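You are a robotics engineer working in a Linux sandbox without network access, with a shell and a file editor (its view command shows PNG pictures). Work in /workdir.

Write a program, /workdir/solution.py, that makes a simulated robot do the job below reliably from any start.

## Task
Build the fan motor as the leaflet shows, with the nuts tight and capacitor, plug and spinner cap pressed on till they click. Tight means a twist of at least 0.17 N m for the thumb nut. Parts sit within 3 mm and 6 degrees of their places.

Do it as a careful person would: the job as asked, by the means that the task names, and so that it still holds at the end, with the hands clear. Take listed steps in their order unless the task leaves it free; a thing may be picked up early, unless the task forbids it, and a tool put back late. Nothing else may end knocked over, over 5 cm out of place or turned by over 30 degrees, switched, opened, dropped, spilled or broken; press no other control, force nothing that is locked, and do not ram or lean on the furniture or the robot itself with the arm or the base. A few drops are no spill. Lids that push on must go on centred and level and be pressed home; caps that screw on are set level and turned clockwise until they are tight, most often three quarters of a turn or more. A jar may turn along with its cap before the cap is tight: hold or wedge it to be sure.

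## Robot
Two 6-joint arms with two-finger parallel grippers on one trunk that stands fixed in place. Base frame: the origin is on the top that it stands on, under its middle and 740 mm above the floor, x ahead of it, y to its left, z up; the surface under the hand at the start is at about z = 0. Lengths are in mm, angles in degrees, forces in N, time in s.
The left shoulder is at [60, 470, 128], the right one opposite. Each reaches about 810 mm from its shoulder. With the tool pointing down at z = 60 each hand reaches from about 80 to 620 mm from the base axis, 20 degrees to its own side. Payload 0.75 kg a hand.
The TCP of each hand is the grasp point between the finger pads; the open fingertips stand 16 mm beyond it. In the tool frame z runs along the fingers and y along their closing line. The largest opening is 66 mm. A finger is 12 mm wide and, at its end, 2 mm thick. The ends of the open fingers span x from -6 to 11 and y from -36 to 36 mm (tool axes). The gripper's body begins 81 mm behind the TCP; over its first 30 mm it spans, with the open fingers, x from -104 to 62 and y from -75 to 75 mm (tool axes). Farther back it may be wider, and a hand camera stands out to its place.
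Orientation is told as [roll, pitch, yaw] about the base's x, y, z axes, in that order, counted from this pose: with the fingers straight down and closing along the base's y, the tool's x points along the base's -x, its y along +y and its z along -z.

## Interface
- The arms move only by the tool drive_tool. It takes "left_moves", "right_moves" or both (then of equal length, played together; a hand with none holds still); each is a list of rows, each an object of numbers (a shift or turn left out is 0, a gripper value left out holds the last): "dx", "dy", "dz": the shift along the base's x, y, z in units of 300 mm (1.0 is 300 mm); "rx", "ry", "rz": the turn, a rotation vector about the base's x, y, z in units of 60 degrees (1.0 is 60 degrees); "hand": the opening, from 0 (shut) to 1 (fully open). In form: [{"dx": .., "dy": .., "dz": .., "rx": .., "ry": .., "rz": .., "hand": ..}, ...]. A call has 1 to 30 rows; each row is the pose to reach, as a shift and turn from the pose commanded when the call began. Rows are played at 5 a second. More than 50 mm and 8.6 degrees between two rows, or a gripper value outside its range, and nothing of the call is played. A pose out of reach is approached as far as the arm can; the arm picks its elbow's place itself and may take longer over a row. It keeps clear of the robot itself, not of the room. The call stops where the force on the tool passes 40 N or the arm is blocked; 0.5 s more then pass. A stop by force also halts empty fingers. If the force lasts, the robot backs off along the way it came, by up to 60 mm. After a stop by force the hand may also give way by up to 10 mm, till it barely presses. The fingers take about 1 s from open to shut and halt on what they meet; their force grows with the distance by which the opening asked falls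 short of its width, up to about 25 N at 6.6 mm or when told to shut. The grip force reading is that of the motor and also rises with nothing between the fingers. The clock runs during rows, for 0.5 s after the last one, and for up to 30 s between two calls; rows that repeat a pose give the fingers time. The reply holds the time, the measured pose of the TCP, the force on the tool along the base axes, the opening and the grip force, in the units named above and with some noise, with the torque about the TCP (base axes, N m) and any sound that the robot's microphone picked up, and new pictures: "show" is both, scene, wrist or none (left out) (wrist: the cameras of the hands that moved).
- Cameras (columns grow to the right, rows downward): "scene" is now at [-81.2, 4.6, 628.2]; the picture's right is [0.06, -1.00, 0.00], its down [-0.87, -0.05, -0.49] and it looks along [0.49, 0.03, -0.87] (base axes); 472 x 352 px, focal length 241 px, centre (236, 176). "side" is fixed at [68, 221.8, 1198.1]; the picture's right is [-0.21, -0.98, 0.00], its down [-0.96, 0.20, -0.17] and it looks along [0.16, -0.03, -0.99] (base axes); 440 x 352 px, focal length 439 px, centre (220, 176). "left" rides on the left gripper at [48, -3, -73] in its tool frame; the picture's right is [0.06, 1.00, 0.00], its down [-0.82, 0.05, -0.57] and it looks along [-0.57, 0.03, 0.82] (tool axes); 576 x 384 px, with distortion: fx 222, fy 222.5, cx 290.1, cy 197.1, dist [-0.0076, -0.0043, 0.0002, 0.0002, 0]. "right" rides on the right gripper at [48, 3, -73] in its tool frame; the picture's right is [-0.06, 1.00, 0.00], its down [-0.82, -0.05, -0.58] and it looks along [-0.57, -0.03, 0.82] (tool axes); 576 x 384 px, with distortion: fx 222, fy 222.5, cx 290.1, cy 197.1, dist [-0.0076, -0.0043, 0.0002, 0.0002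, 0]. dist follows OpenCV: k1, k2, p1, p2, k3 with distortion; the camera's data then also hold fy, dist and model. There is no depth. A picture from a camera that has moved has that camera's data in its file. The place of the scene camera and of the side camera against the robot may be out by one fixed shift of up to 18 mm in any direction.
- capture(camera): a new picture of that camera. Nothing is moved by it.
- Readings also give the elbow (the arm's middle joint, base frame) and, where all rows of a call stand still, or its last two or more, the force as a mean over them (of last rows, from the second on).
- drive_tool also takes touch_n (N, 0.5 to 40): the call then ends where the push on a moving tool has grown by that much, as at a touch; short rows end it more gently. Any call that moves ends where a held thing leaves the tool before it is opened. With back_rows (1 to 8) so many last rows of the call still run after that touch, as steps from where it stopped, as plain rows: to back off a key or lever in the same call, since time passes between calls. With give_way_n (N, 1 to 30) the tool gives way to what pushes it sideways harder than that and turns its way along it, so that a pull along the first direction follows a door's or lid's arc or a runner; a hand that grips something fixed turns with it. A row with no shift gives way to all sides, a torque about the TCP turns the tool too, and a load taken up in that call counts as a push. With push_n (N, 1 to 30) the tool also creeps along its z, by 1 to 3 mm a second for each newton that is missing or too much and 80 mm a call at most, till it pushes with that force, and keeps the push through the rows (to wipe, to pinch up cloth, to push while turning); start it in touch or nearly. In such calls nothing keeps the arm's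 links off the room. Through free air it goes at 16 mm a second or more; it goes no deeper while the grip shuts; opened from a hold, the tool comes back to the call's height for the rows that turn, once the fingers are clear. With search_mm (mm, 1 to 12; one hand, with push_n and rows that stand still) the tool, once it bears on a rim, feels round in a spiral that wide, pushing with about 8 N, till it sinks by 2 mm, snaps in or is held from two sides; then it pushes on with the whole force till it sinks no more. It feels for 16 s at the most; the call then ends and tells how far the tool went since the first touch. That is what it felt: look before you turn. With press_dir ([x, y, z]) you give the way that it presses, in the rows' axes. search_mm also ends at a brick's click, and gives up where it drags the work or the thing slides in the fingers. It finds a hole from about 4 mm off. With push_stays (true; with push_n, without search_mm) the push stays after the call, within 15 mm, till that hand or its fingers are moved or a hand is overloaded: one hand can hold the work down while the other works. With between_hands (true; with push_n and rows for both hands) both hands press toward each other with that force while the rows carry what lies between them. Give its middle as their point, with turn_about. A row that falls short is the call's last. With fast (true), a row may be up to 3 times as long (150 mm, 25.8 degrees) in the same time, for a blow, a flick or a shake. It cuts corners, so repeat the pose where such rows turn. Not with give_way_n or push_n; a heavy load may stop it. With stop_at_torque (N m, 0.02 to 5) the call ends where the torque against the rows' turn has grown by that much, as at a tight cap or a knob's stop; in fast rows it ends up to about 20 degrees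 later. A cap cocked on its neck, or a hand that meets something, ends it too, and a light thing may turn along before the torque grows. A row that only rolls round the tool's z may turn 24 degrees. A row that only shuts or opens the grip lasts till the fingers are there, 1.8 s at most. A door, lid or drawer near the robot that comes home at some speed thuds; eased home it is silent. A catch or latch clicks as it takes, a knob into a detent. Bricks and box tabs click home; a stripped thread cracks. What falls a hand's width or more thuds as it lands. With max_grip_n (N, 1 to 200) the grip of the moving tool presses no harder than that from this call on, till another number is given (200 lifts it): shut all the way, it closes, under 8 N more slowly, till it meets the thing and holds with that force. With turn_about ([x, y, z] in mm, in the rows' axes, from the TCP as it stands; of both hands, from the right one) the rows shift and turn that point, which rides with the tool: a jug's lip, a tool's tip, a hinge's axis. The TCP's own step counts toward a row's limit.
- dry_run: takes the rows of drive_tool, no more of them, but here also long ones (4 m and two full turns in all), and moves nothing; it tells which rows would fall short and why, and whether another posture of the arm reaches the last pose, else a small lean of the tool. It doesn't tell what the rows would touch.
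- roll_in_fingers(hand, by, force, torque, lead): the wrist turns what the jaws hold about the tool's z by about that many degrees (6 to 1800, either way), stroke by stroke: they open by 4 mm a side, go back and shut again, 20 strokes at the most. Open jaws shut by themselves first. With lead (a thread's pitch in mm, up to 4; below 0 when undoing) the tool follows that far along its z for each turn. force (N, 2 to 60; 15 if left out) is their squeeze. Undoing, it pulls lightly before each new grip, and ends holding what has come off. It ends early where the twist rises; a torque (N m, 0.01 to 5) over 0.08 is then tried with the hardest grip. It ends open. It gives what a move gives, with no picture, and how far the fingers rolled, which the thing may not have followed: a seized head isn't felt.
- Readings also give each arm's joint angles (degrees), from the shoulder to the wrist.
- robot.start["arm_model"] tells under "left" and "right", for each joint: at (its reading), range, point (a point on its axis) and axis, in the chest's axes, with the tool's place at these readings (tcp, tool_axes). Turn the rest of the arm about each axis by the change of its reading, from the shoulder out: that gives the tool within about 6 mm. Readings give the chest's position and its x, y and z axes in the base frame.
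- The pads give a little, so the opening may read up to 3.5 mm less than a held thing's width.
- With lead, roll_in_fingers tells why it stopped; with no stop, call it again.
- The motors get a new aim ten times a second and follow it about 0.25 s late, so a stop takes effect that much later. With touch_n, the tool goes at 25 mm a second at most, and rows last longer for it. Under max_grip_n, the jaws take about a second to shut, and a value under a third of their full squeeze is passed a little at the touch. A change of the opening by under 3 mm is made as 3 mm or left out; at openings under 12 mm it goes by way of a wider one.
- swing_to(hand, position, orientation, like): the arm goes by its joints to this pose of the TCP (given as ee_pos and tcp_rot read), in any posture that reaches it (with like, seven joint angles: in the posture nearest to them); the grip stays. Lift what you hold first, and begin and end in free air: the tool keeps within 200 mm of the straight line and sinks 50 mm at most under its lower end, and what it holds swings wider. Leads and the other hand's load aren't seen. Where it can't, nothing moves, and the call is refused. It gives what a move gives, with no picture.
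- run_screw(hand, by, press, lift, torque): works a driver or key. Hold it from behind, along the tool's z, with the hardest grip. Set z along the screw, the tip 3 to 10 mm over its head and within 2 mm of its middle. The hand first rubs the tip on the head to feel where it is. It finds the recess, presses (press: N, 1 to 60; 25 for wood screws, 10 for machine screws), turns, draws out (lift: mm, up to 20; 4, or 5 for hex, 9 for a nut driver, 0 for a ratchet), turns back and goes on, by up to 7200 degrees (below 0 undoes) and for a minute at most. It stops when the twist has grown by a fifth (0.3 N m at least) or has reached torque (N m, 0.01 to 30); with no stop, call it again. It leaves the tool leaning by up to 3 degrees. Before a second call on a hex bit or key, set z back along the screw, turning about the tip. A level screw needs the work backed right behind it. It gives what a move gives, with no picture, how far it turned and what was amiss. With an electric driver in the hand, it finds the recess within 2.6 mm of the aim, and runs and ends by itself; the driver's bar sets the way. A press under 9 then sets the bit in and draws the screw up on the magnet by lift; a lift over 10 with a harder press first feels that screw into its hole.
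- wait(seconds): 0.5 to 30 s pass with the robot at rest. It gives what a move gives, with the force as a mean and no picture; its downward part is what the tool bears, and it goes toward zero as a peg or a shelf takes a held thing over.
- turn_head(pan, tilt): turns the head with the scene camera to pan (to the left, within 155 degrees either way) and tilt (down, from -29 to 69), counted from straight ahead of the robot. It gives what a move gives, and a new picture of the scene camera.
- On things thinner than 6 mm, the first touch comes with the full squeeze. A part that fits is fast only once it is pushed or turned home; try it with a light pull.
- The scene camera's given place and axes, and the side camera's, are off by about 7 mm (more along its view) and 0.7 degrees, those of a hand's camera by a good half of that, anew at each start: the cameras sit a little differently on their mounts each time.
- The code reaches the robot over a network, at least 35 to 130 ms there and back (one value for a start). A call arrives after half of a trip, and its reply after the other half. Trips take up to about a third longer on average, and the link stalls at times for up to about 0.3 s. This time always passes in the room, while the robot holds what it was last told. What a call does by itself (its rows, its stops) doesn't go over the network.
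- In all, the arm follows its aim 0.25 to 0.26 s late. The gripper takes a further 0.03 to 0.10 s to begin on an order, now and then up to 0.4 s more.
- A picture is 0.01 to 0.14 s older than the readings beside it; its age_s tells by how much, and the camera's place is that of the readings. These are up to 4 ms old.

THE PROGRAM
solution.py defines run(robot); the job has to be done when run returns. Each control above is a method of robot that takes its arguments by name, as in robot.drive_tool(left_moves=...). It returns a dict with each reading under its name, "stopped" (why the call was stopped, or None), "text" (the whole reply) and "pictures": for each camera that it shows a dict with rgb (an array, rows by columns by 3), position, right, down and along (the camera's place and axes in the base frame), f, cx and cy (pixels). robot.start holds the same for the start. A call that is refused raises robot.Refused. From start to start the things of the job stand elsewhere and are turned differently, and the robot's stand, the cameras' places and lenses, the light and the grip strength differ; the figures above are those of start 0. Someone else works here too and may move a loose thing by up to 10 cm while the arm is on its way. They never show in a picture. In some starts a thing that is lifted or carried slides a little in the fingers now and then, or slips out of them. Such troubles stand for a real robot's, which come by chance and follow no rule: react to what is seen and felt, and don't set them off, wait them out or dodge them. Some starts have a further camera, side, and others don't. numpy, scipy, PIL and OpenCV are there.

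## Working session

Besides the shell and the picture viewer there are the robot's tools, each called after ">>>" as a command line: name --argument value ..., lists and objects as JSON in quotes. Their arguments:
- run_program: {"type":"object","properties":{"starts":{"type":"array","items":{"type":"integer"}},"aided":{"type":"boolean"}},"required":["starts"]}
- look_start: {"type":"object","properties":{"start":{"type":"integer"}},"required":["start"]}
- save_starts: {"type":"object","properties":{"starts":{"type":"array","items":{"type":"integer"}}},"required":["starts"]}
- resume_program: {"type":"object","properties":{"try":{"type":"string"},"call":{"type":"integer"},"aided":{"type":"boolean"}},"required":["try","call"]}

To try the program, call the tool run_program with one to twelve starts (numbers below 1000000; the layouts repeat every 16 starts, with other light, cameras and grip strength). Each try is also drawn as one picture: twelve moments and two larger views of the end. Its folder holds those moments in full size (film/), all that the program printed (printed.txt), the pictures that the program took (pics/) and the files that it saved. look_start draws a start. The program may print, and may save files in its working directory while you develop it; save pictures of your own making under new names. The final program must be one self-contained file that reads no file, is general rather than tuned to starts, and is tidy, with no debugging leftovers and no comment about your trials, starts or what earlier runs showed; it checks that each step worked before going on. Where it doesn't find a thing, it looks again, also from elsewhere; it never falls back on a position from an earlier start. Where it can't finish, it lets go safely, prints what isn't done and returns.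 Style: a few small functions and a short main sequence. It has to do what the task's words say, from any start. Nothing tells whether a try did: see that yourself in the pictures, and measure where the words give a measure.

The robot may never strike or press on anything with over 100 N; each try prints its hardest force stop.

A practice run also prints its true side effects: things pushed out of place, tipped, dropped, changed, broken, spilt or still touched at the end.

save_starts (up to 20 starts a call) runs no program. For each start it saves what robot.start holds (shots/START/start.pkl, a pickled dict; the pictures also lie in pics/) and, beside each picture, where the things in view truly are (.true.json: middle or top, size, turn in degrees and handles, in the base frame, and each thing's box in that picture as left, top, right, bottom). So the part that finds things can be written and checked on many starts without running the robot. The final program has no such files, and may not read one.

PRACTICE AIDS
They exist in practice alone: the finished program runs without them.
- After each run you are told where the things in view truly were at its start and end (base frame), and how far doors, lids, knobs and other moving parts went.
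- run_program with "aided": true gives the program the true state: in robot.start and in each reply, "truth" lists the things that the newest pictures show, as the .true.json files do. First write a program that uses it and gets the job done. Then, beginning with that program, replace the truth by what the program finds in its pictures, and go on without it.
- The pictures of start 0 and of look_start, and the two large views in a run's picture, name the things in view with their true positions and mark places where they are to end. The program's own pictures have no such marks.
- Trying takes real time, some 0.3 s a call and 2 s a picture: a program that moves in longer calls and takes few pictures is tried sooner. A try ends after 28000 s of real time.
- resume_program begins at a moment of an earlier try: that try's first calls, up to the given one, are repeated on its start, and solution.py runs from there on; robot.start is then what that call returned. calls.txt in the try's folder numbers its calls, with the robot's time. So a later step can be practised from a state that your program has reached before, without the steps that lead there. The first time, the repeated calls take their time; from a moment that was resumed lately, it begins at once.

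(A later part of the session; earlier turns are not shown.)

```bash
cd /workdir; cat src/e_view.py src/f_find.py
```

```text
# ---------------------------------------------------------------- pictures

PAINT_MEANS, PAINT_SPREADS = np.split(np.array(list(COLOURS.values()), np.float32), 2, axis=1)
TO_COLOUR = np.array([[1 / 3, -0.56, 0.83], [1 / 3, -0.27, -1.39], [1 / 3, 0.83, 0.56]], np.float32)


def likeness(colours, paints):
    """From 0 to 1, how well colours agree with paints."""
    off = (colours - PAINT_MEANS[paints]) / PAINT_SPREADS[paints]
    return (1 + np.einsum('...i,...i', off, off) / 9) ** -4


def paint_density(colours):
    """How likely each paint is to show these colours, with the paints along the first axis."""
    paints = np.arange(len(PAINT)).reshape((-1,) + (1,) * (colours.ndim - 1))
    return likeness(colours, paints) / PAINT_SPREADS.prod(axis=1)[paints]


def lens(focal, x, y, fy=None):
    return np.array([(focal, 0, x), (0, fy or focal, y), (0, 0, 1.0)])


class View:
    """A hand camera's picture, with the camera's pose and the part of the picture that the hand leaves free."""

    def __init__(self, arm, picture):
        self.arm, self.read, self.gap = arm, arm.joints - arm.offsets, arm.gap
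        self.lens = lens(picture['f'], picture['cx'], picture['cy'], picture.get('fy'))
        rgb = np.ascontiguousarray(picture['rgb'])
        self.image = cv2.GaussianBlur(cv2.undistort(rgb, self.lens, np.float64(picture.get('dist', [0] * 5))), (0, 0), 0.5)
        self.place()
        self.table = self.table_colour(arm.white)

    def place(self):
        self.tool = self.arm.chain(self.read + self.arm.offsets)[0]
        self.at = self.tool @ self.arm.mount
        self.free = np.ones(self.image.shape[:2], np.uint8)
        for finger in finger_corners(self.gap):
            pixels = np.rint(self.project(apply(self.tool, finger))).astype(np.int32)
            cv2.fillConvexPoly(self.free, cv2.convexHull(pixels), 0)
        self.free = cv2.erode(self.free, np.ones((7, 7), np.uint8), borderValue=0)

    @property
    def hand(self):
        """The fingers and what they hold, as pairs of solid and pose."""
        fingers = [(FINGER, self.tool @ np.diag([1, side, 1, 1]) @ shift(y=self.gap / 2)) for side in (1, -1)]
        return fingers + [(self.arm.load.kind, self.tool @ self.arm.load.at)] if self.arm.load else fingers

    def without(self, things):
        """The free part of the picture, less what shows things higher than the board."""
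        mask = self.free.copy()
        for solid, at in things:
            triangles = solid.facing(at, self.at[:3, 3])
            triangles = triangles[(triangles[..., 2].max(axis=1) > 12.5) | (solid not in (BASE, BOARD))]
            for corners in np.rint(self.project(triangles).clip(-3000, 3000)).astype(np.int32):
                cv2.fillConvexPoly(mask, corners, 0)
        return cv2.erode(mask, None)

    def table_colour(self, white):
        """The commonest colour at the table's level is the table's; a hue known before narrows the choice."""
        below = self.at[:3, 3] * [1, 1, 0] + np.mgrid[-200:200:5, -200:200:5, :1].reshape(3, -1).T
        below = below[self.shows(below) & (below[:, 0] > 50) & (below[:, 0] < 500)]
        colours = np.log(self.sample(self.project(np.r_[below, [self.at[:3, 3]]])[None])[0] + np.float32(10)) @ TO_COLOUR
        warm = (colours[:, 1] < -0.1) & (colours[:, 1] > -0.65)
        near = warm if white is None else np.linalg.norm(colours[:, 1:] - white[1:], axis=1) < 0.08
        return np.median(colours[near], axis=0).astype(np.float32) if near.sum() > 50 or white is None else white

    def colours(self, rgb):
        return np.log(rgb + np.float32(10)) @ TO_COLOUR - self.table

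    def project(self, points):
        pixels = apply(inverse(self.at), points) @ self.lens.T
        return pixels[..., :2] / np.maximum(pixels[..., 2:], 1e-3)

    def sample(self, pixels, image=None):
        """The picture, or a map of the same size, at pixels given as rows by columns by 2."""
        pixels = pixels.clip(-9, 9999).astype(np.float32)
        return cv2.remap(self.image if image is None else image, pixels, None, cv2.INTER_LINEAR)

    def shows(self, points):
        return self.sample(self.project(points)[None], self.free)[0] > 0 if len(points) else np.zeros(0, bool)

    def outline(self, solid, at, others=(), masked=True):
        index, paints = solid.outline(at, self.at, others)
        points = apply(at, solid.points[index])
        seen = self.shows(points) if masked else np.all(np.abs(self.project(points) / self.lens[:2, 2] - 1) < 0.93, axis=1)
        return index[seen], paints[seen]

    def contrast(self, solid, at):
        """Above 0 where the picture is lighter at a solid's light paints than at its dark ones."""
        eye = self.at[:3, 3]
        areas = np.sum(solid.areas * unit(apply(inverse(at), eye) - solid.triangles[:, 0]), axis=1).clip(0)
        points, which = solid.scatter(areas / (np.bincount(solid.paints, areas)[solid.paints] + 20), 400)
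        points = apply(at, points)
        seen = self.shows(points) & ~hidden(points, solid.facing(at, eye), self.at)
        expected = PAINT_MEANS[solid.paints[which], 0]
        lightness = self.colours(self.sample(self.project(points)[None])[0])[:, 0]
        return np.sum((expected - np.sum(expected * seen) / max(seen.sum(), 1)) * lightness * seen) / (seen.sum() + 3)

    def lines(self, points, tangents):
        """Where pieces of edge lie in the picture, the direction to their left, and their length."""
        pixels = self.project(points)
        along = self.project(points + tangents) - pixels
        return pixels, unit(along)[:, ::-1] * [1, -1], np.linalg.norm(along, axis=1)

    def match(self, pixels, normals, paints, spread):
        """How far to its left each piece of edge is found in the picture, and from 0 to 1 how surely."""
        taps = np.arange(-np.ceil(2.5 * spread) - 2, np.ceil(2.5 * spread) + 2.1, 0.5, dtype=np.float32)
        across = pixels[:, None] + taps[:, None] * normals[:, None]
        beside = 0.8 * normals[:, None, ::-1] * [1, -1]
        profile = (self.sample(across + beside).astype(np.float32) + self.sample(across - beside)) / 2
        slope = profile[:, 5:-1] - profile[:, 1:-5]
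        slope = np.sqrt(np.einsum('...i,...i', slope, slope) / 12)
        before, here, after = slope[:, :-2], slope[:, 1:-1], slope[:, 2:]
        row, tap = np.nonzero((here > before) & (here >= after))
        before, here, after = before[row, tap], here[row, tap], after[row, tap]
        offset = taps[tap + 4] + 0.25 * (before - after) / (before - 2 * here + after)
        weight = here ** 2 / (here ** 2 + 16) * np.exp(-0.5 * (offset / spread) ** 2)
        for paint, side in ((paints[row, 0], tap + 7), (paints[row, 1], tap + 1)):
            weight *= np.where(paint < 0, 1, 0.4 + 0.6 * np.sqrt(likeness(self.colours(profile[row, side]), paint)))
        best, order = np.zeros((2, len(pixels))), weight.argsort()
        best[:, row[order]] = offset[order], weight[order]
        return best

    def equations(self, solid, at, outline, spread):
        """The normal equations for the step that nudges a solid onto its edges, and the length of edge that was
        found and that was sought."""
        index, paints = outline
        if not len(index):
            return np.zeros((6, 6)), np.zeros(6), np.zeros(2)
        points = apply(at, solid.points[index])
        pixels, normals, length = self.lines(points, solid.tangents[index] @ at[:3, :3].T)
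        offset, weight = self.match(pixels, normals, paints, spread)
        local = apply(inverse(self.at), points)
        pull = normals * self.lens[0, 0] / local[:, 2:]
        pull = np.c_[pull, -np.sum(pull * local[:, :2], axis=1) / local[:, 2]] @ self.at[:3, :3].T
        slopes = np.c_[pull, np.cross(points - at[:3, 3], pull)]
        weighted = slopes.T * weight * length.clip(0, 3) / (3 * spread ** 2)
        return weighted @ slopes, weighted @ offset, np.array([weight @ length, length.sum()])


Fit = collections.namedtuple('Fit', 'at information share length')


def fit(solid, views, expected, prior, others=(), spreads=(2.5, 2, 1.5, 1.2, 1, 0.8, 0.8), start=None, masked=True):
    """Fits a solid to its edges. Gives its pose as the last view has it (the views' places disagree a little),
    what the pictures tell of that, the share of its edges that was found, and their length in pixels."""
    spring = stiffness(0.8, 0.3) * (1 if len(views) > 1 else 1e6)
    at = expected if start is None else start
    own = [at] * len(views)
    for number, spread in enumerate(spreads):
        if number % 4 == 0:
            outlines = [view.outline(solid, place, others, masked) for view, place in zip(views, own)]
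        terms = [view.equations(solid, place, outline, spread) for view, place, outline in zip(views, own, outlines)]
        gives = [np.linalg.inv(matrix + spring) for matrix, _, _ in terms]
        pulls = [vector + matrix @ difference(place, at) for (matrix, vector, _), place in zip(terms, own)]
        information = sum(spring @ give @ matrix for give, (matrix, _, _) in zip(gives, terms))
        pull = sum(spring @ give @ pull for give, pull in zip(gives, pulls)) + prior @ difference(expected, at)
        step = np.linalg.solve(information + prior, pull)
        own = [nudged(at, give @ (pull + spring @ step)) for give, pull in zip(gives, pulls)]
        at = nudged(at, step)
    found, sought = sum(lengths for _, _, lengths in terms)
    return Fit(own[-1], information, found / (sought + 1e-9), sought)


class Patch:
    """A view turned toward a spot and scaled to a thing's radius, as maps of how much each pixel speaks for an edge
    in each of 8 directions and for each paint. Known things in front of the spot leave it blank."""
    SIZE = 100

    def __init__(self, view, spot, radius, known=()):
        camera, size = aimed(view.at[:3, 3], spot), self.SIZE
        distance = np.linalg.norm(spot - camera[:3, 3])
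        self.pixel = (radius + 5) / 34
        own = lens(distance / self.pixel, size / 2 - 0.5, size / 2 - 0.5)
        self.eye, self.projection = camera[:3, 3], own @ inverse(camera)[:3]
        warp = own @ camera[:3, :3].T @ view.at[:3, :3] @ np.linalg.inv(view.lens)
        rgb = cv2.warpPerspective(view.image, lens(2, 0.5, 0.5) @ warp, (2 * size, 2 * size))
        rgb = cv2.resize(np.float32(rgb), (size, size), interpolation=cv2.INTER_AREA)
        behind, covered = self.scenery(camera, own, distance, radius, known)
        self.free = cv2.erode(cv2.warpPerspective(view.free, warp, (size, size)) * ~covered, None, borderValue=0)
        density = paint_density(view.colours(rgb))
        expected = np.take_along_axis(density, behind[None], 0)[0] + 0.15 * density[:2].sum(0) + 0.1 * density.mean(0)
        paints = np.log((density + 2) / (expected + 2)).clip(-2, 2) / 2
        self.maps = np.float32(np.r_[self.edges(rgb, distance / view.lens[0, 0]), paints] * self.free).ravel()

    def scenery(self, camera, own, distance, radius, known):
        """The paint that known things show at each pixel, and where they stand in front of the spot."""
        grid = np.stack([*np.mgrid[0.5:self.SIZE:2, 0.5:self.SIZE:2][::-1], np.ones((self.SIZE // 2,) * 2)], -1)
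        points = apply(camera, grid.reshape(-1, 3) @ np.linalg.inv(own).T * distance)
        fronts = [solid.front(at, self.eye) for solid, at in known]
        triangles = [apply(at, solid.triangles[front]) for (solid, at), front in zip(known, fronts)]
        paints = np.concatenate([solid.paints[front] for (solid, _), front in zip(known, fronts)] + [[0]])
        ratio, which = cast(points, np.concatenate(triangles + [np.zeros((0, 3, 3))]), camera)
        maps = np.where(ratio > 0, paints[which], 0), ratio > distance / (distance - radius)
        return [m.reshape(grid.shape[:2]).repeat(2, 0).repeat(2, 1) for m in maps]

    def edges(self, rgb, source_pixel):
        gx, gy = (cv2.Sobel(rgb, -1, dx, 1 - dx) * max(source_pixel / self.pixel, 1) / 8 for dx in (1, 0))
        xx, xy, yy = (np.einsum('ijk,ijk->ij', a, b) / 3 for a, b in ((gx, gx), (gx, gy), (gy, gy)))
        maps = []
        for angle in np.arange(8) * np.pi / 8:
            c, s = np.float32([np.cos(angle), np.sin(angle)])
            across = (xx * s * s - 2 * xy * c * s + yy * c * c) / (xx + yy + 1e-3)
            maps.append(cv2.GaussianBlur(cv2.dilate(across ** 4 * (xx + yy) / (xx + yy + 30), None), (0, 0), 1) - 0.45)
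        return maps

    def score(self, solid, poses):
        """How much speaks for a solid at each of a stack of poses: by its edges, by its paints; and how much might."""
        toward = np.einsum('nij,ni->nj', poses[:, :3, :3], self.eye - apply(poses, solid.middle))
        directions, which = np.unique((toward @ DIRECTIONS.T).argmax(axis=1), return_inverse=True)
        points, paints, sizes = (np.array(column)[which] for column in zip(*map(solid.sketch, directions)))
        projection = np.float32(self.projection @ poses)
        local = projection[:, None, :, :3] @ np.swapaxes(points, 2, 3)
        spots = local[:, ::2] + projection[:, None, :, 3:]
        spots = spots[:, :, :2] / spots[:, :, 2:]
        along = local[:, 1, :2] - spots[:, 0] * local[:, 1, 2:]
        bins = np.rint(np.arctan2(along[:, 1], along[:, 0]) * (8 / np.pi)).astype(np.int32) % 8
        spots = (spots + 0.5).clip(0, self.SIZE - 1).astype(np.int32)
        cells = spots[:, :, 1] * self.SIZE + spots[:, :, 0]
        sizes = sizes / [self.pixel, 8 * self.pixel ** 2]
        found = self.maps[np.stack([bins, 8 + paints], axis=1) * self.SIZE ** 2 + cells].mean(axis=2) * sizes
        return np.c_[found, np.sum(self.free.ravel()[cells].mean(axis=2) * sizes, axis=1)]


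def climb(solid, patches, poses, rounds, settle=lambda tried: tried):
    """Random search from a stack of poses. Each round keeps so many, tries so many shaken copies of each, and
    shakes by so many mm and degrees. Gives the poses that are left, the best first."""
    def rate(poses):
        return sum(patch.score(solid, poses)[:, :2].sum(axis=1) for patch in patches)
    scores = rate(poses)
    for keep, copies, mm, degrees in rounds:
        kept = poses[np.argsort(-scores)[:keep]]
        steps = RANDOM.normal(size=(len(kept), copies, 6)) * np.r_[np.ones(3) * mm, np.radians(np.ones(3) * degrees)]
        steps[:, 0] = 0
        steps, parents = steps.reshape(-1, 6), kept.repeat(copies, axis=0)
        rotations = Rotation.from_rotvec(steps[:, 3:]).as_matrix() @ parents[:, :3, :3]
        tried = settle(pose(rotations, apply(parents, solid.middle) + steps[:, :3] - rotations @ solid.middle))
        scores = rate(tried).reshape(len(kept), copies)
        poses, scores = tried[np.arange(len(kept)) * copies + scores.argmax(axis=1)], scores.max(axis=1)
    return poses[np.argsort(-scores)]


# ---------------------------------------------------------------- finding things

class Unfinished(Exception):
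    """The job can't go on; the message says why."""


class Mishap(Exception):
    """A step went wrong in a way that allows another try."""


class Relief:
    """How high things stand over each spot of the table."""
    CELL, CORNER, SHAPE = 1.5, np.array([-150, -630]), np.array([600, 980])

    def __init__(self, things, heights=0):
        self.heights = np.zeros(self.SHAPE, np.float32)
        triangles = [solid.facing(at, at[:3, 3] + 1e6 * Z) for solid, at in things]
        triangles = np.concatenate(triangles + [np.zeros((0, 3, 3))])
        corners = np.int32(((triangles[..., :2] - self.CORNER) / self.CELL - 0.5)[..., ::-1] * 16)
        tops = triangles[..., 2].max(axis=1)
        for index in tops.argsort():
            cv2.fillConvexPoly(self.heights, corners[index], tops[index], shift=4)
        self.heights, self.grown = np.maximum(self.heights, heights), {}

    def under(self, points, margin=0):
        """The greatest height within a margin of each point; the least one, for a margin below 0."""
        if margin not in self.grown:
            self.grown[margin] = (cv2.dilate if margin > 0 else cv2.erode)(self.heights, disc(abs(margin) / self.CELL))
        return self.grown[margin][self.cells(points)]

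    def cells(self, points):
        return tuple(((points[..., n] - self.CORNER[n]) / self.CELL).astype(np.int32).clip(0, self.SHAPE[n] - 1) for n in (0, 1))

    def settle(self, kind, poses, free=0.0):
        """The poses, each raised or lowered till it lies within so many mm of resting."""
        points = apply(poses, kind.hull)
        low, high = (np.max(self.under(points, margin) - points[..., 2], axis=-1) for margin in (-3, 3 if free else -3))
        return pose(poses[..., :3, :3], poses[..., :3, 3] + np.clip(0, low - free, high + free)[..., None] * Z)


def disc(radius):
    return cv2.getStructuringElement(cv2.MORPH_ELLIPSE, (2 * int(round(radius)) + 1,) * 2)


class Hints:
    """What the views agree on about a rectangle of the table, apart from the known things: where each paint is,
    and where anything at all stands."""
    LEVELS = (2, 12, 34)

    def __init__(self, views, known, low, high, step=3):
        self.step = step
        self.grid = np.stack(np.meshgrid(*map(np.arange, low, high, [step] * 2), 0, indexing='ij'), -1)[:, :, 0] * 1.0
        ground = Relief(known)
        floor = self.grid + ground.under(self.grid)[..., None].clip(0, 12) * Z
        usual = np.ones((len(PAINT),) + floor.shape[:2], np.float32)
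        usual[:2], usual[PAINT['plate']] = 4, np.where(ground.under(self.grid, 3) == 10, 8, 0.3 if known else 4)
        masks = [view.without(known) for view in views]
        self.maps = np.array([self.agreement(views, masks, floor + level * Z, usual) for level in self.LEVELS])
        self.occupied = np.uint8(np.sum(self.maps[0] * (usual <= 1), axis=0) > 0.3)

    def agreement(self, views, masks, points, usual):
        total, weights = np.zeros_like(usual), np.zeros_like(usual[0])
        for view, mask in zip(views, masks):
            pixels, rays = view.project(points), view.at[:3, 3] - points
            weight = view.sample(pixels, mask) * np.float32(rays[..., 2] * 250 / np.einsum('...i,...i', rays, rays)) ** 2
            seen = weight > 0.05
            density = paint_density(view.colours(view.sample(pixels)[seen])) * usual[:, seen]
            total[:, seen] += weight[seen] * np.sqrt(density / (density.sum(axis=0) + 2))
            weights[seen] += weight[seen]
        return (total / (weights + 0.05)) ** 2

    def forget(self, kind, at):
        footprint = Relief([(kind, at)]).under(self.grid, 4.5) > 0
        self.maps[:, :, footprint], self.occupied[footprint] = 0, 0

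    def blobs(self):
        """Where something stands that is more than a speck, where it is large, and the bulk of what is large."""
        some = cv2.morphologyEx(cv2.morphologyEx(self.occupied, cv2.MORPH_OPEN, disc(1)), cv2.MORPH_CLOSE, disc(2))
        _, labels, stats, _ = cv2.connectedComponentsWithStats(some)
        large = some * (stats[labels, cv2.CC_STAT_AREA] * self.step ** 2 > 4000)
        return some, large, cv2.morphologyEx(large, cv2.MORPH_OPEN, disc(24 / self.step))

    def heights(self):
        """A guess at the height of unknown things, as for a Relief: a large one may be a leaflet on its stand."""
        some, large, _ = self.blobs()
        inward = cv2.distanceTransform(cv2.morphologyEx(large, cv2.MORPH_CLOSE, disc(5)), cv2.DIST_L2, 3) * self.step
        beside_arm = np.hypot(self.grid[..., 0], np.abs(self.grid[..., 1]) - 470) < 240
        heights = np.maximum(some * 40.0, (inward > 0) * (70 + 5 * inward).clip(0, np.where(beside_arm, 130, 330)))
        scale, corner = self.step / Relief.CELL, (self.grid[0, 0, :2] - Relief.CORNER) / Relief.CELL - 0.5
        return cv2.warpAffine(np.float32(heights), np.c_[scale * np.eye(2), corner[::-1]], tuple(Relief.SHAPE[::-1]),
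                              flags=cv2.INTER_NEAREST)

    def spots(self, paints, inner, outer):
        """Places with these paints in a ring around them and little beside it, the likeliest first."""
        rim = max(12, (outer - inner) // 3)
        radius = self.step * np.hypot(*np.indices(disc((outer + rim) / self.step).shape) - round((outer + rim) / self.step))
        band, beside = (inner <= radius) & (radius <= outer), (inner - rim < radius) & (radius < outer + rim)
        kernel = band / band.sum() - 0.6 * (beside & ~band) / (beside & ~band).sum()
        _, large, bulk = self.blobs()
        allowed = 1 - (0.8 * cv2.dilate(large, disc(2)) + 0.2 * bulk) * (outer < 30)
        while True:
            heat = self.maps[:, [PAINT[name] for name in paints]].sum(axis=1).max(axis=0)
            heat = cv2.filter2D(heat, -1, kernel, borderType=cv2.BORDER_REPLICATE) * allowed
            if heat.max() < 0.03:
                return
            spot = self.grid[np.unravel_index(heat.argmax(), heat.shape)]
            allowed[np.linalg.norm(self.grid - spot, axis=2) < outer + 6] = 0
            yield spot


def best_views(views, spot, radius, count):
    """The views that show a spot largest and freest, from differing directions; the best comes last."""
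    around = spot + radius * 0.7 * DIRECTIONS[::7]
    rays = np.array([view.at[:3, 3] - spot for view in views])
    merit = np.array([view.shows(around).mean() for view in views]) ** 2 / np.linalg.norm(rays, axis=1)
    chosen, least = [], max(merit.max() / 5, 1e-4)
    while len(chosen) < count and merit.max() > least:
        chosen.append(merit.argmax())
        merit *= (np.linalg.norm(unit(rays) - unit(rays[chosen[-1]]), axis=1) / 0.4).clip(0, 1)
    return [views[index] for index in chosen[::-1]]


class Part:
    """A thing that was found: its kind, its pose, how well it fits the pictures, and how much of them it explains."""

    def __init__(self, kind, at, quality=0.0, evidence=0.0):
        self.kind, self.at, self.quality, self.evidence = kind, at, quality, evidence

    @property
    def middle(self):
        return apply(self.at, self.kind.middle)


def posed(kind, views, patches, spot, ground, known, leaning):
    """The pose near a spot in which a kind of thing best explains the views, either at rest or leaning."""
    count, size = 4000 // min(len(kind.alike), 4), kind.radius
    yaws = Rotation.from_rotvec(RANDOM.uniform(0, 2 * np.pi, (count, 1)) * Z).as_matrix()
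    rotations = (Rotation.random(count, RANDOM).as_matrix() if leaning else
                 yaws @ np.array(kind.rests)[RANDOM.integers(len(kind.rests), size=count), :3, :3])
    middles = spot + RANDOM.normal(size=(count, 3)) * (size / 5 + 1) * [1, 1, 0]
    rounds = [(keep, copies, size * mm, degrees * np.array([leaning, leaning, 1])) for keep, copies, mm, degrees in
              ((50, 14, 0.1, 10), (20, 20, 0.06, 6), (8, 24, 0.035, 3.5), (3, 24, 0.02, 2))]
    poses = climb(kind, patches, ground.settle(kind, pose(rotations, middles - rotations @ kind.middle)), rounds,
                  lambda tried: ground.settle(kind, tried, 1.5))
    fitted = fit(kind, views, poses[0], stiffness((4, 4, 2), (8, 8, 8) if leaning else (1, 1, 8)), known, (2, 1.5, 1.2, 1))
    edges, paints, possible = sum(patch.score(kind, fitted.at[None])[0] for patch in patches)
    DBG.append((kind.name, leaning, fitted.share, edges / (possible + 100), paints / (possible + 100), possible))
    quality = fitted.share + (edges + paints) / (possible + 100) - 0.04 * leaning
    return Part(kind, fitted.at, quality, (edges + paints) * fitted.share * (0.9 if leaning else 1))


def recognise(kinds, views, spot, ground, known):
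    """The likeliest of these kinds of thing near a spot."""
    radius = max(kind.radius for kind in kinds)
    centre = spot * [1, 1, 0] + (ground.under(spot, -3) + min(radius * 0.6, kinds[0].middle[2])) * Z
    views = best_views(views, centre, radius, 3)
    if not views:
        return Part(kinds[0], pose(position=spot))
    patches = [Patch(view, centre, radius + 4, known) for view in views]
    parts = sorted((posed(kind, views, patches, spot, ground, known, False) for kind in kinds), key=lambda part: -part.evidence)
    uneven = ground.under(parts[0].middle, 24) - ground.under(parts[0].middle, -24) > 2
    if radius < 40 and (uneven or parts[0].quality < 0.7):
        parts += [posed(part.kind, views, patches, spot, ground, known, True) for part in parts[:3] if part.quality > 0.2]
    return max(parts, key=lambda part: part.evidence)


def track(kind, views, starts, mm, degrees, prior, known):
    """The fit of a thing that is expected within so many mm and degrees of one of these poses."""
    patches = [Patch(view, apply(starts[0], kind.middle), kind.radius + mm, known) for view in views]
    rounds = [(12, 240 // min(len(starts), 12), mm, degrees), (8, 20, mm / 2, degrees / 2), (3, 30, mm / 4, degrees / 4)]
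    found = climb(kind, patches, starts, rounds)[0]
    nearest = min(starts, key=lambda start: np.linalg.norm(apply(start, kind.hull) - apply(found, kind.hull)))
    fits = [fit(kind, views, nearest, prior, known, (2.5, 2, 1.5, 1.2, 1, 0.8, 0.8), start) for start in (nearest, found)]
    return max(fits, key=lambda fitted: fitted.share)


def find_in(view, kind, poses):
    """The fit of a large thing in a view whose own place is only roughly known, near one of these poses."""
    patch = Patch(view, apply(poses[len(poses) // 2], kind.middle), 1.1 * kind.radius)
    at = climb(kind, [patch], poses, [(20, 20, 5, (2.5, 2.5, 4)), (6, 40, 3, 2), (3, 50, 1.5, 1)])[0]
    return fit(kind, [view], at, stiffness(10, 4), spreads=WIDE)


def find_fixed(kind, views, guesses, mm, degrees):
    """The pose of the base or the board, which stand flat. Each guess is a set of poses at one spot."""
    grid = np.linspace(-mm, mm, 13)
    shaken = np.array([shift(x, y) @ turn(Z, yaw) for x in grid for y in grid for yaw in np.linspace(-degrees, degrees, 11)])
    for poses in guesses:
        near = best_views(views, poses[0][:3, 3], kind.radius, 3)
        fits = [[find_in(view, kind, at @ shaken) for view in near] for at in poses]
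        best = max(fits, key=lambda row: sum(f.share + view.contrast(kind, f.at) for f, view in zip(row, near)))
        DBG.append(np.round([np.mean([f.share + view.contrast(kind, f.at) for f, view in zip(row, near)]) for row in fits], 2))
        if near and np.mean([f.share for f in best]) > 0.27:
            at = np.median([f.at for f in best], axis=0)
            return shift(*at[:2, 3]) @ turn(Z, np.degrees(np.arctan2(at[1, 0], at[0, 0])))
    raise Unfinished(f'the {kind.name} was not found')


WIDE = (5, 4, 3, 2.5, 2, 1.5, 1.2, 1, 0.8, 0.8)
DBG = []
```

```bash
cd /workdir; cat src/g_calibrate.py src/h_plan.py src/i_bench.py
```

```text
# ---------------------------------------------------------------- calibration

def twist(points, axes, at):
    """How a pose at a place moves for a turn about each of these axes."""
    return np.r_[np.cross(axes, at - points).T, axes.T]


class Calibration:
    """Finds the base and the board, and with them the offsets of the arms' joints and their cameras' true mounts."""
    PRIOR = np.r_[np.tile(np.r_[np.radians([1, 0.7, 0.7, 2, 2, 2]), 3, 3, 3, np.radians([0.3] * 3)], 2), 50, 50, 1, 50, 50, 1]

    def __init__(self, arms, views):
        self.arms, self.mounts = arms, [arm.mount for arm in arms]
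        self.values, self.first, self.places, self.sightings = np.zeros(30), {}, {}, []
        own = [view for view in views if view.arm is arms[0]]
        spots = itertools.islice(Hints(own, [], (100, -50), (480, 420), 6).spots(('plate', 'grey'), 0, 85), 4)
        self.settle(BASE, find_fixed(BASE, own, [shift(*spot) @ QUARTERS for spot in spots], 35, 45), views)
        spots = itertools.islice(Hints(views, list(self.places.items()), (100, -400), (480, 420), 6).spots(('wood',), 0, 135), 3)
        beside = self.places[BASE] @ shift(y=-2 * BOARD.corners[:, 1].max())
        self.settle(BOARD, find_fixed(BOARD, views, [[beside]] + [shift(*spot) @ QUARTERS for spot in spots], 60, 30), views)

    def settle(self, kind, at, views):
        self.first[kind] = self.places[kind] = at
        for arm in self.arms:
            self.sight(kind, [view for view in views if view.arm is arm])
        for view in views:
            view.place()

    def sight(self, kind, views):
        """Fits a fixed thing in each view that shows enough of it, the best view first."""
        def shown(view):
            return view.shows(apply(self.places[kind], kind.points)).mean()
        count = 0
        for view in sorted(views, key=lambda view: -shown(view) / np.linalg.norm((view.at - self.places[kind])[:3, 3])):
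            view.place()
            at = self.places[kind]
            if shown(view) < 0.4:
                continue
            if count < 2:
                fitted = find_in(view, kind, np.array([shift(x, y) @ at for x in range(-30, 31, 6) for y in range(-30, 31, 6)]))
            else:
                fitted = fit(kind, [view], at, stiffness(10, 3), spreads=WIDE)
            if fitted.share > 0.3:
                count += 1
                self.add(view, kind, fitted)

    def add(self, view, kind, fitted):
        far = max(np.linalg.norm((view.at - fitted.at)[:3, 3]) / 300, 1) ** 2
        spread = np.linalg.inv(fitted.information + stiffness(50, 20)) + np.linalg.inv(stiffness(0.4 * far, 0.15 * far))
        self.sightings.append((view.arm, view.read, kind, inverse(view.at) @ fitted.at, np.linalg.inv(spread)))
        for tolerance in (300, 20):
            self.adjust(tolerance)

    def adjust(self, tolerance):
        """One step toward the values that explain all sightings; those off by more than the tolerance count less."""
        matrix, vector = np.diag(self.PRIOR ** -2), -self.values / self.PRIOR ** 2
        for arm, read, kind, seen, weight in self.sightings:
            tool, points, axes = arm.chain(read + arm.offsets)
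            camera, own, thing = tool @ arm.mount, 12 * self.arms.index(arm), 24 + 3 * (kind is BOARD)
            off, at, slopes = difference(self.places[kind], camera @ seen), (camera @ seen)[:3, 3], np.zeros((6, 30))
            slopes[:, own:own + 6], slopes[:3, own + 6:own + 9] = twist(points, axes, at), tool[:3, :3]
            slopes[:, own + 9:own + 12] = twist(camera[:3, 3], tool[:3, :3].T, at)
            slopes[[0, 1, 5], range(thing, thing + 3)] = -1
            weighted = slopes.T @ weight / (1 + off @ weight @ off / tolerance)
            matrix, vector = matrix + weighted @ slopes, vector + weighted @ off
        self.values += np.linalg.solve(matrix, vector)
        for arm, mount, values in zip(self.arms, self.mounts, self.values[:24].reshape(2, 12)):
            arm.offsets, arm.mount = np.degrees(values[:6]), nudged(mount, values[6:])
            arm.note(arm.reply)
        for (kind, first), (x, y, yaw) in zip(self.first.items(), self.values[24:].reshape(2, 3)):
            self.places[kind] = nudged(first, np.array([x, y, 0, 0, 0, yaw]))


# ---------------------------------------------------------------- grips, and room for the hand

TIP = 16
APPROACH = 36
SPARE_OPENING = 10
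YAWS = np.array([turn(Z, yaw) for yaw in range(0, 360, 30)])
MAST = Solid(tube(0, 34, 0, 700, 'black'), 50), np.eye(4)

Grips = collections.namedtuple('Grips', 'holds widths leans costs')


def pinch(height, width, depths, heading=0, radius=0, cost=0.0, reach=135, middle=3.25):
    """Grips on a point of a thing, closing along its y turned by a heading. The fingertips go by each of the depths
    beyond the point, and the hand leans by up to so many degrees from the thing's axis."""
    point = turn(Z, heading) @ shift(0, radius, height)
    return [(point @ turn(Y, lean) @ half @ FINGERS_DOWN @ shift(-middle, 0, depth - TIP), width, abs(lean), cost + 0.4 * n)
            for lean in np.arange(-reach, reach + 1, 7.5) for half in QUARTERS[::2] for n, depth in enumerate(depths)]


def grips(*pinches):
    return Grips(*map(np.array, zip(*itertools.chain(*pinches))))


POLE_GRIPS = grips(pinch(44.5, 13.2, (3,), 90), pinch(44.5, 27.6, (3, -1), cost=0.5))
GRIPS = {
    BEARING: grips(pinch(5.5, 30, (2.7, 1))),
    YOKE: grips(pinch(17, 27.2, (8,), -45, 53.6, reach=30)),
    RED_POLE: POLE_GRIPS,
    YELLOW_POLE: POLE_GRIPS,
    ROTOR: grips(pinch(128, 8, (8,), reach=30), pinch(62, 9.8, (5,), cost=1)),
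    SPACER: grips(pinch(7, 18, (3, 1))),
    SHIELD: grips(pinch(32, 39.8, (6,), reach=15)),
    NUT: grips(pinch(9.5, 23, (3.5, 1), middle=1)),
    PLUG: grips(pinch(20, 24, (4, 1, -1.5), 90), pinch(20, 11.6, (4,), cost=0.3)),
    CAPACITOR: grips(pinch(21, 38, (5, 2, 0), 90), pinch(21, 15.6, (5,), cost=0.3)),
    COLLAR: grips(pinch(5.5, 22, (2.8, 1))),
    IMPELLER: grips(pinch(22, 40.6, (3.5,), -105, reach=15)),
    CAP: grips(pinch(8, 26, (4, 1))),
}


def hand_shape():
    """Points on the hand, each with the way it goes as the hand opens, grouped by the margin in mm that they need."""
    def skin(corners, step):
        loops = corners.reshape(-1, 4, 3)
        loops = np.concatenate([np.linspace(a, b, int(abs(a[0, 2] - b[0, 2]) / step) + 2) for a, b in zip(loops, loops[1:])])
        return np.concatenate([loops, (loops + np.roll(loops, 1, axis=1)) / 2]).reshape(-1, 3)
    fingers = np.concatenate([skin(corners, 7) for corners in finger_corners(0.01)])
    ways = np.sign(fingers) * Y / 2
    body = np.mgrid[-104:62:14j, -75:75:13j, -81:-80].reshape(3, -1).T
    body = body[(np.abs(body[:, 0]) < 45) | (np.abs(body[:, 1]) < 40)]
    body = np.concatenate([body, ring(14, -72, 6) + 48 * X, body[::3] - 45 * Z] + [ring(50, z, 10) for z in (-160, -200, -240)])
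    low = fingers[:, 2] > -10
    return [(1.5, fingers[low], ways[low]), (3, fingers[~low], ways[~low]), (6, body, 0 * body)]


HAND = hand_shape()


def costs(arm, tools, openings, relief):
    """How awkward each of these tool poses is; infinite where it is out of reach or the hand has no room."""
    shape = tools.shape[:-2]
    tools, openings = tools.reshape(-1, 4, 4), np.broadcast_to(openings, shape).ravel()
    total = np.where((tools[:, 2, 2] < -0.55) & (np.abs(tools[:, 2, 1]) < 0.5), 1 + tools[:, 2, 2] + 2 * np.abs(tools[:, 2, 1]), np.inf)
    fine = np.flatnonzero(np.isfinite(total))
    if len(fine):
        joints, spare = arm.solve(tools[fine])
        spare = np.minimum(spare, arm.solve(tools[fine] @ shift(z=-APPROACH))[1])
        total[fine] += np.where(spare < 2, np.inf, (14 - spare).clip(0) / 10)
        total[fine] += np.abs(joints - arm.joints).max(axis=1) / 400 + np.abs(joints[:, 3]) / 200
    for margin, points, ways in HAND:
        fine = np.flatnonzero(np.isfinite(total))
        for chunk in np.array_split(fine, len(fine) // 400 + 1):
            spots = apply(tools[chunk], points + ways * openings[chunk, None, None])
            for factor, cost in ((0, np.inf), (1, 4), (2, 0.6), (4, 0.25)):
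                clash = np.any(relief.under(spots, margin * factor) + margin / 2 > spots[..., 2], axis=-1)
                total[chunk[clash]] += cost
    return total.reshape(shape)


def route(arm, goal, relief):
    """Joint angles along a low and short way to a tool pose that keeps the hand and its load clear of things."""
    points = np.concatenate([points + ways * arm.gap for _, points, ways in HAND]
                            + ([apply(arm.load.at, arm.load.kind.hull)] if arm.load else []))
    ends, best = (arm.tool, goal), (np.inf, None)
    for detour, height, pull in sorted((height + 2 * pull, height, pull) for height in range(0, 360, 30) for pull in (0, 30, 90)):
        vias = [shift(*pull * unit((arm.shoulder - end[:3, 3]) * [1, 1, 0]) + max(height - end[2, 3], 0) * Z) @ end for end in ends]
        joints, spare = arm.solve(np.array(vias))
        if detour / 100 > best[0] or (spare.min() < 0 < detour) or (0 < height <= min(end[2, 3] for end in ends)):
            continue
        up = arm.line(vias[0], arm.joints)
        count = int(max(np.abs(joints[1] - up[-1]).max() / 5, np.linalg.norm(vias[0] - vias[1]) / 15)) + 2
        path = up + list(np.linspace(up[-1], joints[1], count)) + arm.line(goal, joints[1])
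        spots = apply(np.array([arm.chain(angles)[0] for angles in path]), points)
        cost = detour / 100 + sum(weight * np.any(relief.under(spots, margin) + margin > spots[..., 2], axis=1).sum()
                                  for margin, weight in ((0, 30), (6, 3), (13.5, 0.5)))
        best = min(best, (cost, path), key=lambda pair: pair[0])
    return best[1]


def resting(kind):
    """The poses in which a kind of thing can be set down with its middle over the origin; the upright ones first."""
    alike = kind.alike[::ROUND // 2] if kind.round else kind.alike
    turned = [rest @ same for rest in kind.rests for same in alike]
    poses = [shift(*-apply(at, kind.middle)[:2], -apply(at, kind.hull)[:, 2].min()) @ at for at in turned]
    return np.array(poses), np.arange(len(poses)) < len(alike)


def free_spots(arms, relief, radius, near):
    """Poses on flat tops with room for a thing of this radius that these arms reach, and what each costs."""
    flat = (relief.heights < 12.5) & (cv2.dilate(relief.heights, None) == cv2.erode(relief.heights, None))
    grid = np.mgrid[110:440:6, -150:440:6, :1].reshape(3, -1).T * 1.0
    room = cv2.distanceTransform(np.uint8(flat), cv2.DIST_L2, 5)[relief.cells(grid)] * relief.CELL - radius
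    cost = np.where(room > 3, (45 - room).clip(0) / 20, np.inf) + np.linalg.norm(grid - near, axis=1) / 300
    cost += sum(relief.under(grid, margin) > 95 for margin in (60, 110))
    for arm in arms:
        reach = np.linalg.norm((grid - arm.shoulder)[:, :2], axis=1)
        cost += ((reach - 520).clip(0) / 50) ** 2 + (260 - reach).clip(0) / 30
    chosen = []
    while len(chosen) < 10 and np.isfinite(cost.min()):
        spot = grid[cost.argmin()]
        chosen.append((shift(*spot[:2], relief.under(spot)), cost.min()))
        cost[np.linalg.norm(grid - spot, axis=1) < 35] = np.inf
    if not chosen:
        raise Unfinished('there is no free spot to put a part down')
    return map(np.array, zip(*chosen))


# ---------------------------------------------------------------- the bench and what lies on it

def hand_pose(x, y, z, yaw=0, tilt=0):
    return shift(x, y, z) @ turn(Z, yaw) @ turn(Y, -tilt) @ FINGERS_DOWN


PARKED = {'left': hand_pose(250, 420, 260, -20), 'right': hand_pose(250, -400, 260, 20)}
OVERVIEW = {
    'left': ((310, 170, 220, 0, 5), (310, 30, 210, 0, 10), (160, 20, 210, 0, 0), (240, 90, 210, -90, 10),
             (290, 230, 210, -90, 20), (330, 190, 210, -180, 0), (280, 90, 210, 80, 0), (150, 170, 220, 0, -10),
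             (260, 340, 220, 0, -5), (330, 500, 220, 0, 0)),
    'right': ((320, -260, 220, 0, 5), (150, -220, 220, 0, -10), (300, -200, 210, -80, 0), (300, -60, 210, 0, 10),
              (230, 20, 210, 45, 25), (270, 30, 210, 85, 25), (320, -50, 210, 130, 15)),
}
TABLE = (30, -480), (640, 720)
LOOKS = np.array([turn(Y, tilt) @ FINGERS_DOWN @ shift(-8, 0, -away) for away in (85, 130, 190) for tilt in (0, 20, -20)])

# The paints that give some kinds away, and the inner and outer radius of the ring that these paints fill.
LARGE_KINDS = (((IMPELLER,), ('blue',), 0, 84), ((YOKE,), ('iron', 'black', 'grey'), 39, 54),
               ((SHIELD,), ('grey', 'steel', 'white'), 45, 54), ((ROTOR,), ('steel', 'grey', 'iron'), 0, 21))
SMALL_KINDS = (((RED_POLE,), ('red', 'copper'), 0, 12), ((YELLOW_POLE, NUT, SPACER), ('brass', 'yellow'), 0, 9),
               ((BEARING, PLUG, CAP, CAPACITOR, COLLAR), ('white', 'grey', 'steel', 'black', 'iron'), 0, 15))


class Bench:
    """The two arms, and what is known of the table: fixed things, built-in parts, loose parts and other clutter."""

    def __init__(self, robot, needed):
        self.left, self.right = self.arms = Arm(robot, 'left'), Arm(robot, 'right')
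        self.needed, self.working = collections.Counter(needed), self.left
        self.fixed, self.built, self.loose, self.clutter = {}, [], [], 160

    def things(self, but=None):
        return [*self.fixed.items(), *[(part.kind, part.at) for part in self.built + self.loose if part is not but]]

    def near(self, spot, but=None):
        """The known things close enough to a spot to hide it or show behind it."""
        return [(kind, at) for kind, at in self.things(but) if np.linalg.norm((at[:3, 3] - spot)[:2]) < kind.radius + 70]

    def relief(self, but=None):
        return Relief([MAST] + self.things(but), self.clutter)

    def missing(self):
        return self.needed - collections.Counter(part.kind for part in self.loose + self.built + [arm.load for arm in self.arms] if part)

    def go(self, arm, goal, **options):
        """Takes a hand to a pose over whatever is in the way; the other hand makes room first."""
        if arm is not self.working:
            self.go(self.working, PARKED[self.working.side])
            self.working = arm
        return arm.drive(route(arm, goal, self.relief()), **options)

    def look(self, arm, goal, **options):
        self.go(arm, goal, hold=1, show='wrist', **options)
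        return seen_by(arm)

    def look_at(self, spot, views):
        """A close view of a spot, from another side than the views that there are."""
        relief, choices = self.relief(), []
        tools = shift(*spot[:2], 12) @ YAWS[:, None] @ LOOKS
        rays = apply(tools.reshape(-1, 4, 4), self.left.mount[:3, 3]) - (spot + 12 * Z)
        sight = spot + 12 * Z + rays[:, None] * np.linspace(0.15, 0.8, 14)[:, None]
        cost = np.linalg.norm(rays, axis=1) / 60 + 2 * np.any(relief.under(sight) > sight[..., 2].clip(70), axis=1)
        for view in close_views(views, spot):
            cost += 3 * (1 - np.linalg.norm(unit(rays) - unit(view.at[:3, 3] - spot), axis=1) / 0.45).clip(0)
        for arm in self.arms:
            total = cost + costs(arm, tools @ shift(z=10), 66, relief).ravel() + 1.5 * (arm is not self.working)
            choices.append((total.min(), arm, tools.reshape(-1, 4, 4)[total.argmin()]))
        total, arm, tool = min(choices, key=lambda choice: choice[0])
        return [self.look(arm, tool, opening=66)] if np.isfinite(total) else []

    def look_closer(self, spots, views):
        """More views, till each spot shows in two close ones."""
        views, waiting = list(views), [spot for spot in spots for _ in range(2)]
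        while waiting:
            arm = self.working
            spot = waiting.pop(np.argmin([np.linalg.norm(spot - arm.tool[:3, 3]) + 900 * (arm.sign * spot[1] < -40) for spot in waiting]))
            if len(close_views(views, spot)) < 2:
                views += self.look_at(spot, views)
        return views

    def survey(self):
        """Looks the whole table over and finds all parts."""
        views = []
        for arm in self.arms[::-1]:
            views += [self.look(arm, hand_pose(*place), opening=66) for place in OVERVIEW[arm.side]]
            arm.white = np.median([view.table for view in views if view.arm is arm], axis=0)
        for view in views:
            view.table = view.table_colour(view.arm.white)
        if not self.fixed:
            self.fixed = Calibration(self.arms, views).places
        self.loose = []
        hints = Hints(views, self.things(), *TABLE)
        self.take_stock(hints, views, LARGE_KINDS)
        self.clutter = hints.heights()
        spots = list(itertools.islice(hints.spots(set(COLOURS) - {'table', 'wood', 'plate'}, 0, 12), 26))
        views = self.look_closer(spots, views)
        hints = Hints(views, self.things(), *TABLE)
        self.take_stock(hints, views, LARGE_KINDS + SMALL_KINDS)
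        self.clutter = hints.heights()

    def search(self, spot):
        """Looks around a spot for the parts that have gone missing."""
        views = self.look_at(spot, [])
        low, high = np.maximum(spot[:2] - 150, TABLE[0]), np.minimum(spot[:2] + 150, TABLE[1])
        for around in ([], [spot + 85 * quarter[:3, 0] for quarter in QUARTERS]):
            for place in around:
                views += self.look_at(place, views)
            hints = Hints(views, self.things(), low, high)
            views = self.look_closer(itertools.islice(hints.spots(self.missing_paints(), 0, 12), 2), views)
            self.take_stock(Hints(views, self.things(), low, high), views, LARGE_KINDS + SMALL_KINDS)
            if not self.missing():
                return

    def missing_paints(self):
        return {paint for kinds, paints, _, _ in LARGE_KINDS + SMALL_KINDS if set(kinds) & set(self.missing()) for paint in paints}

    def take_stock(self, hints, views, groups):
        """Adds the missing parts of these groups that the views show."""
        ground = Relief([*self.fixed.items(), *[(part.kind, part.at) for part in self.built]])
        for part in self.loose:
            hints.forget(part.kind, part.at)
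        for kinds, *marks in groups:
            wanted, found = collections.Counter({kind: self.missing()[kind] for kind in kinds}), []
            for spot in itertools.islice(hints.spots(*marks), wanted.total() + 6):
                if not wanted - collections.Counter(part.kind for part in found if part.quality > 0.75):
                    break
                part = recognise(kinds, views, spot, ground, self.near(spot))
                log('  spot', spot[:2], part.kind.name, 'q %.2f ev %.0f' % (part.quality, part.evidence), part.middle, 'tilt %.0f' % angle_between(part.at[:3, 2], Z))
                if part.quality > 0.42:
                    found.append(part)
                    hints.forget(part.kind, part.at) if part.quality > 0.7 else None
            for part in sorted(found, key=lambda part: -part.evidence):
                if self.missing()[part.kind] and all(np.linalg.norm(part.middle - other.middle) > 13 for other in self.loose):
                    self.loose.append(part)
                    hints.forget(part.kind, part.at)


def seen_by(arm):
    pictures = arm.reply['pictures'] or arm.robot.capture(camera=arm.side)['pictures']
    return View(arm, pictures[arm.side])


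def close_views(views, spot):
    near = [view for view in views if np.linalg.norm(view.at[:3, 3] - spot) < 235 and view.shows(spot + 15 * DIRECTIONS[70::5]).all()]
    return best_views(near, spot, 15, 2) if near else []
```

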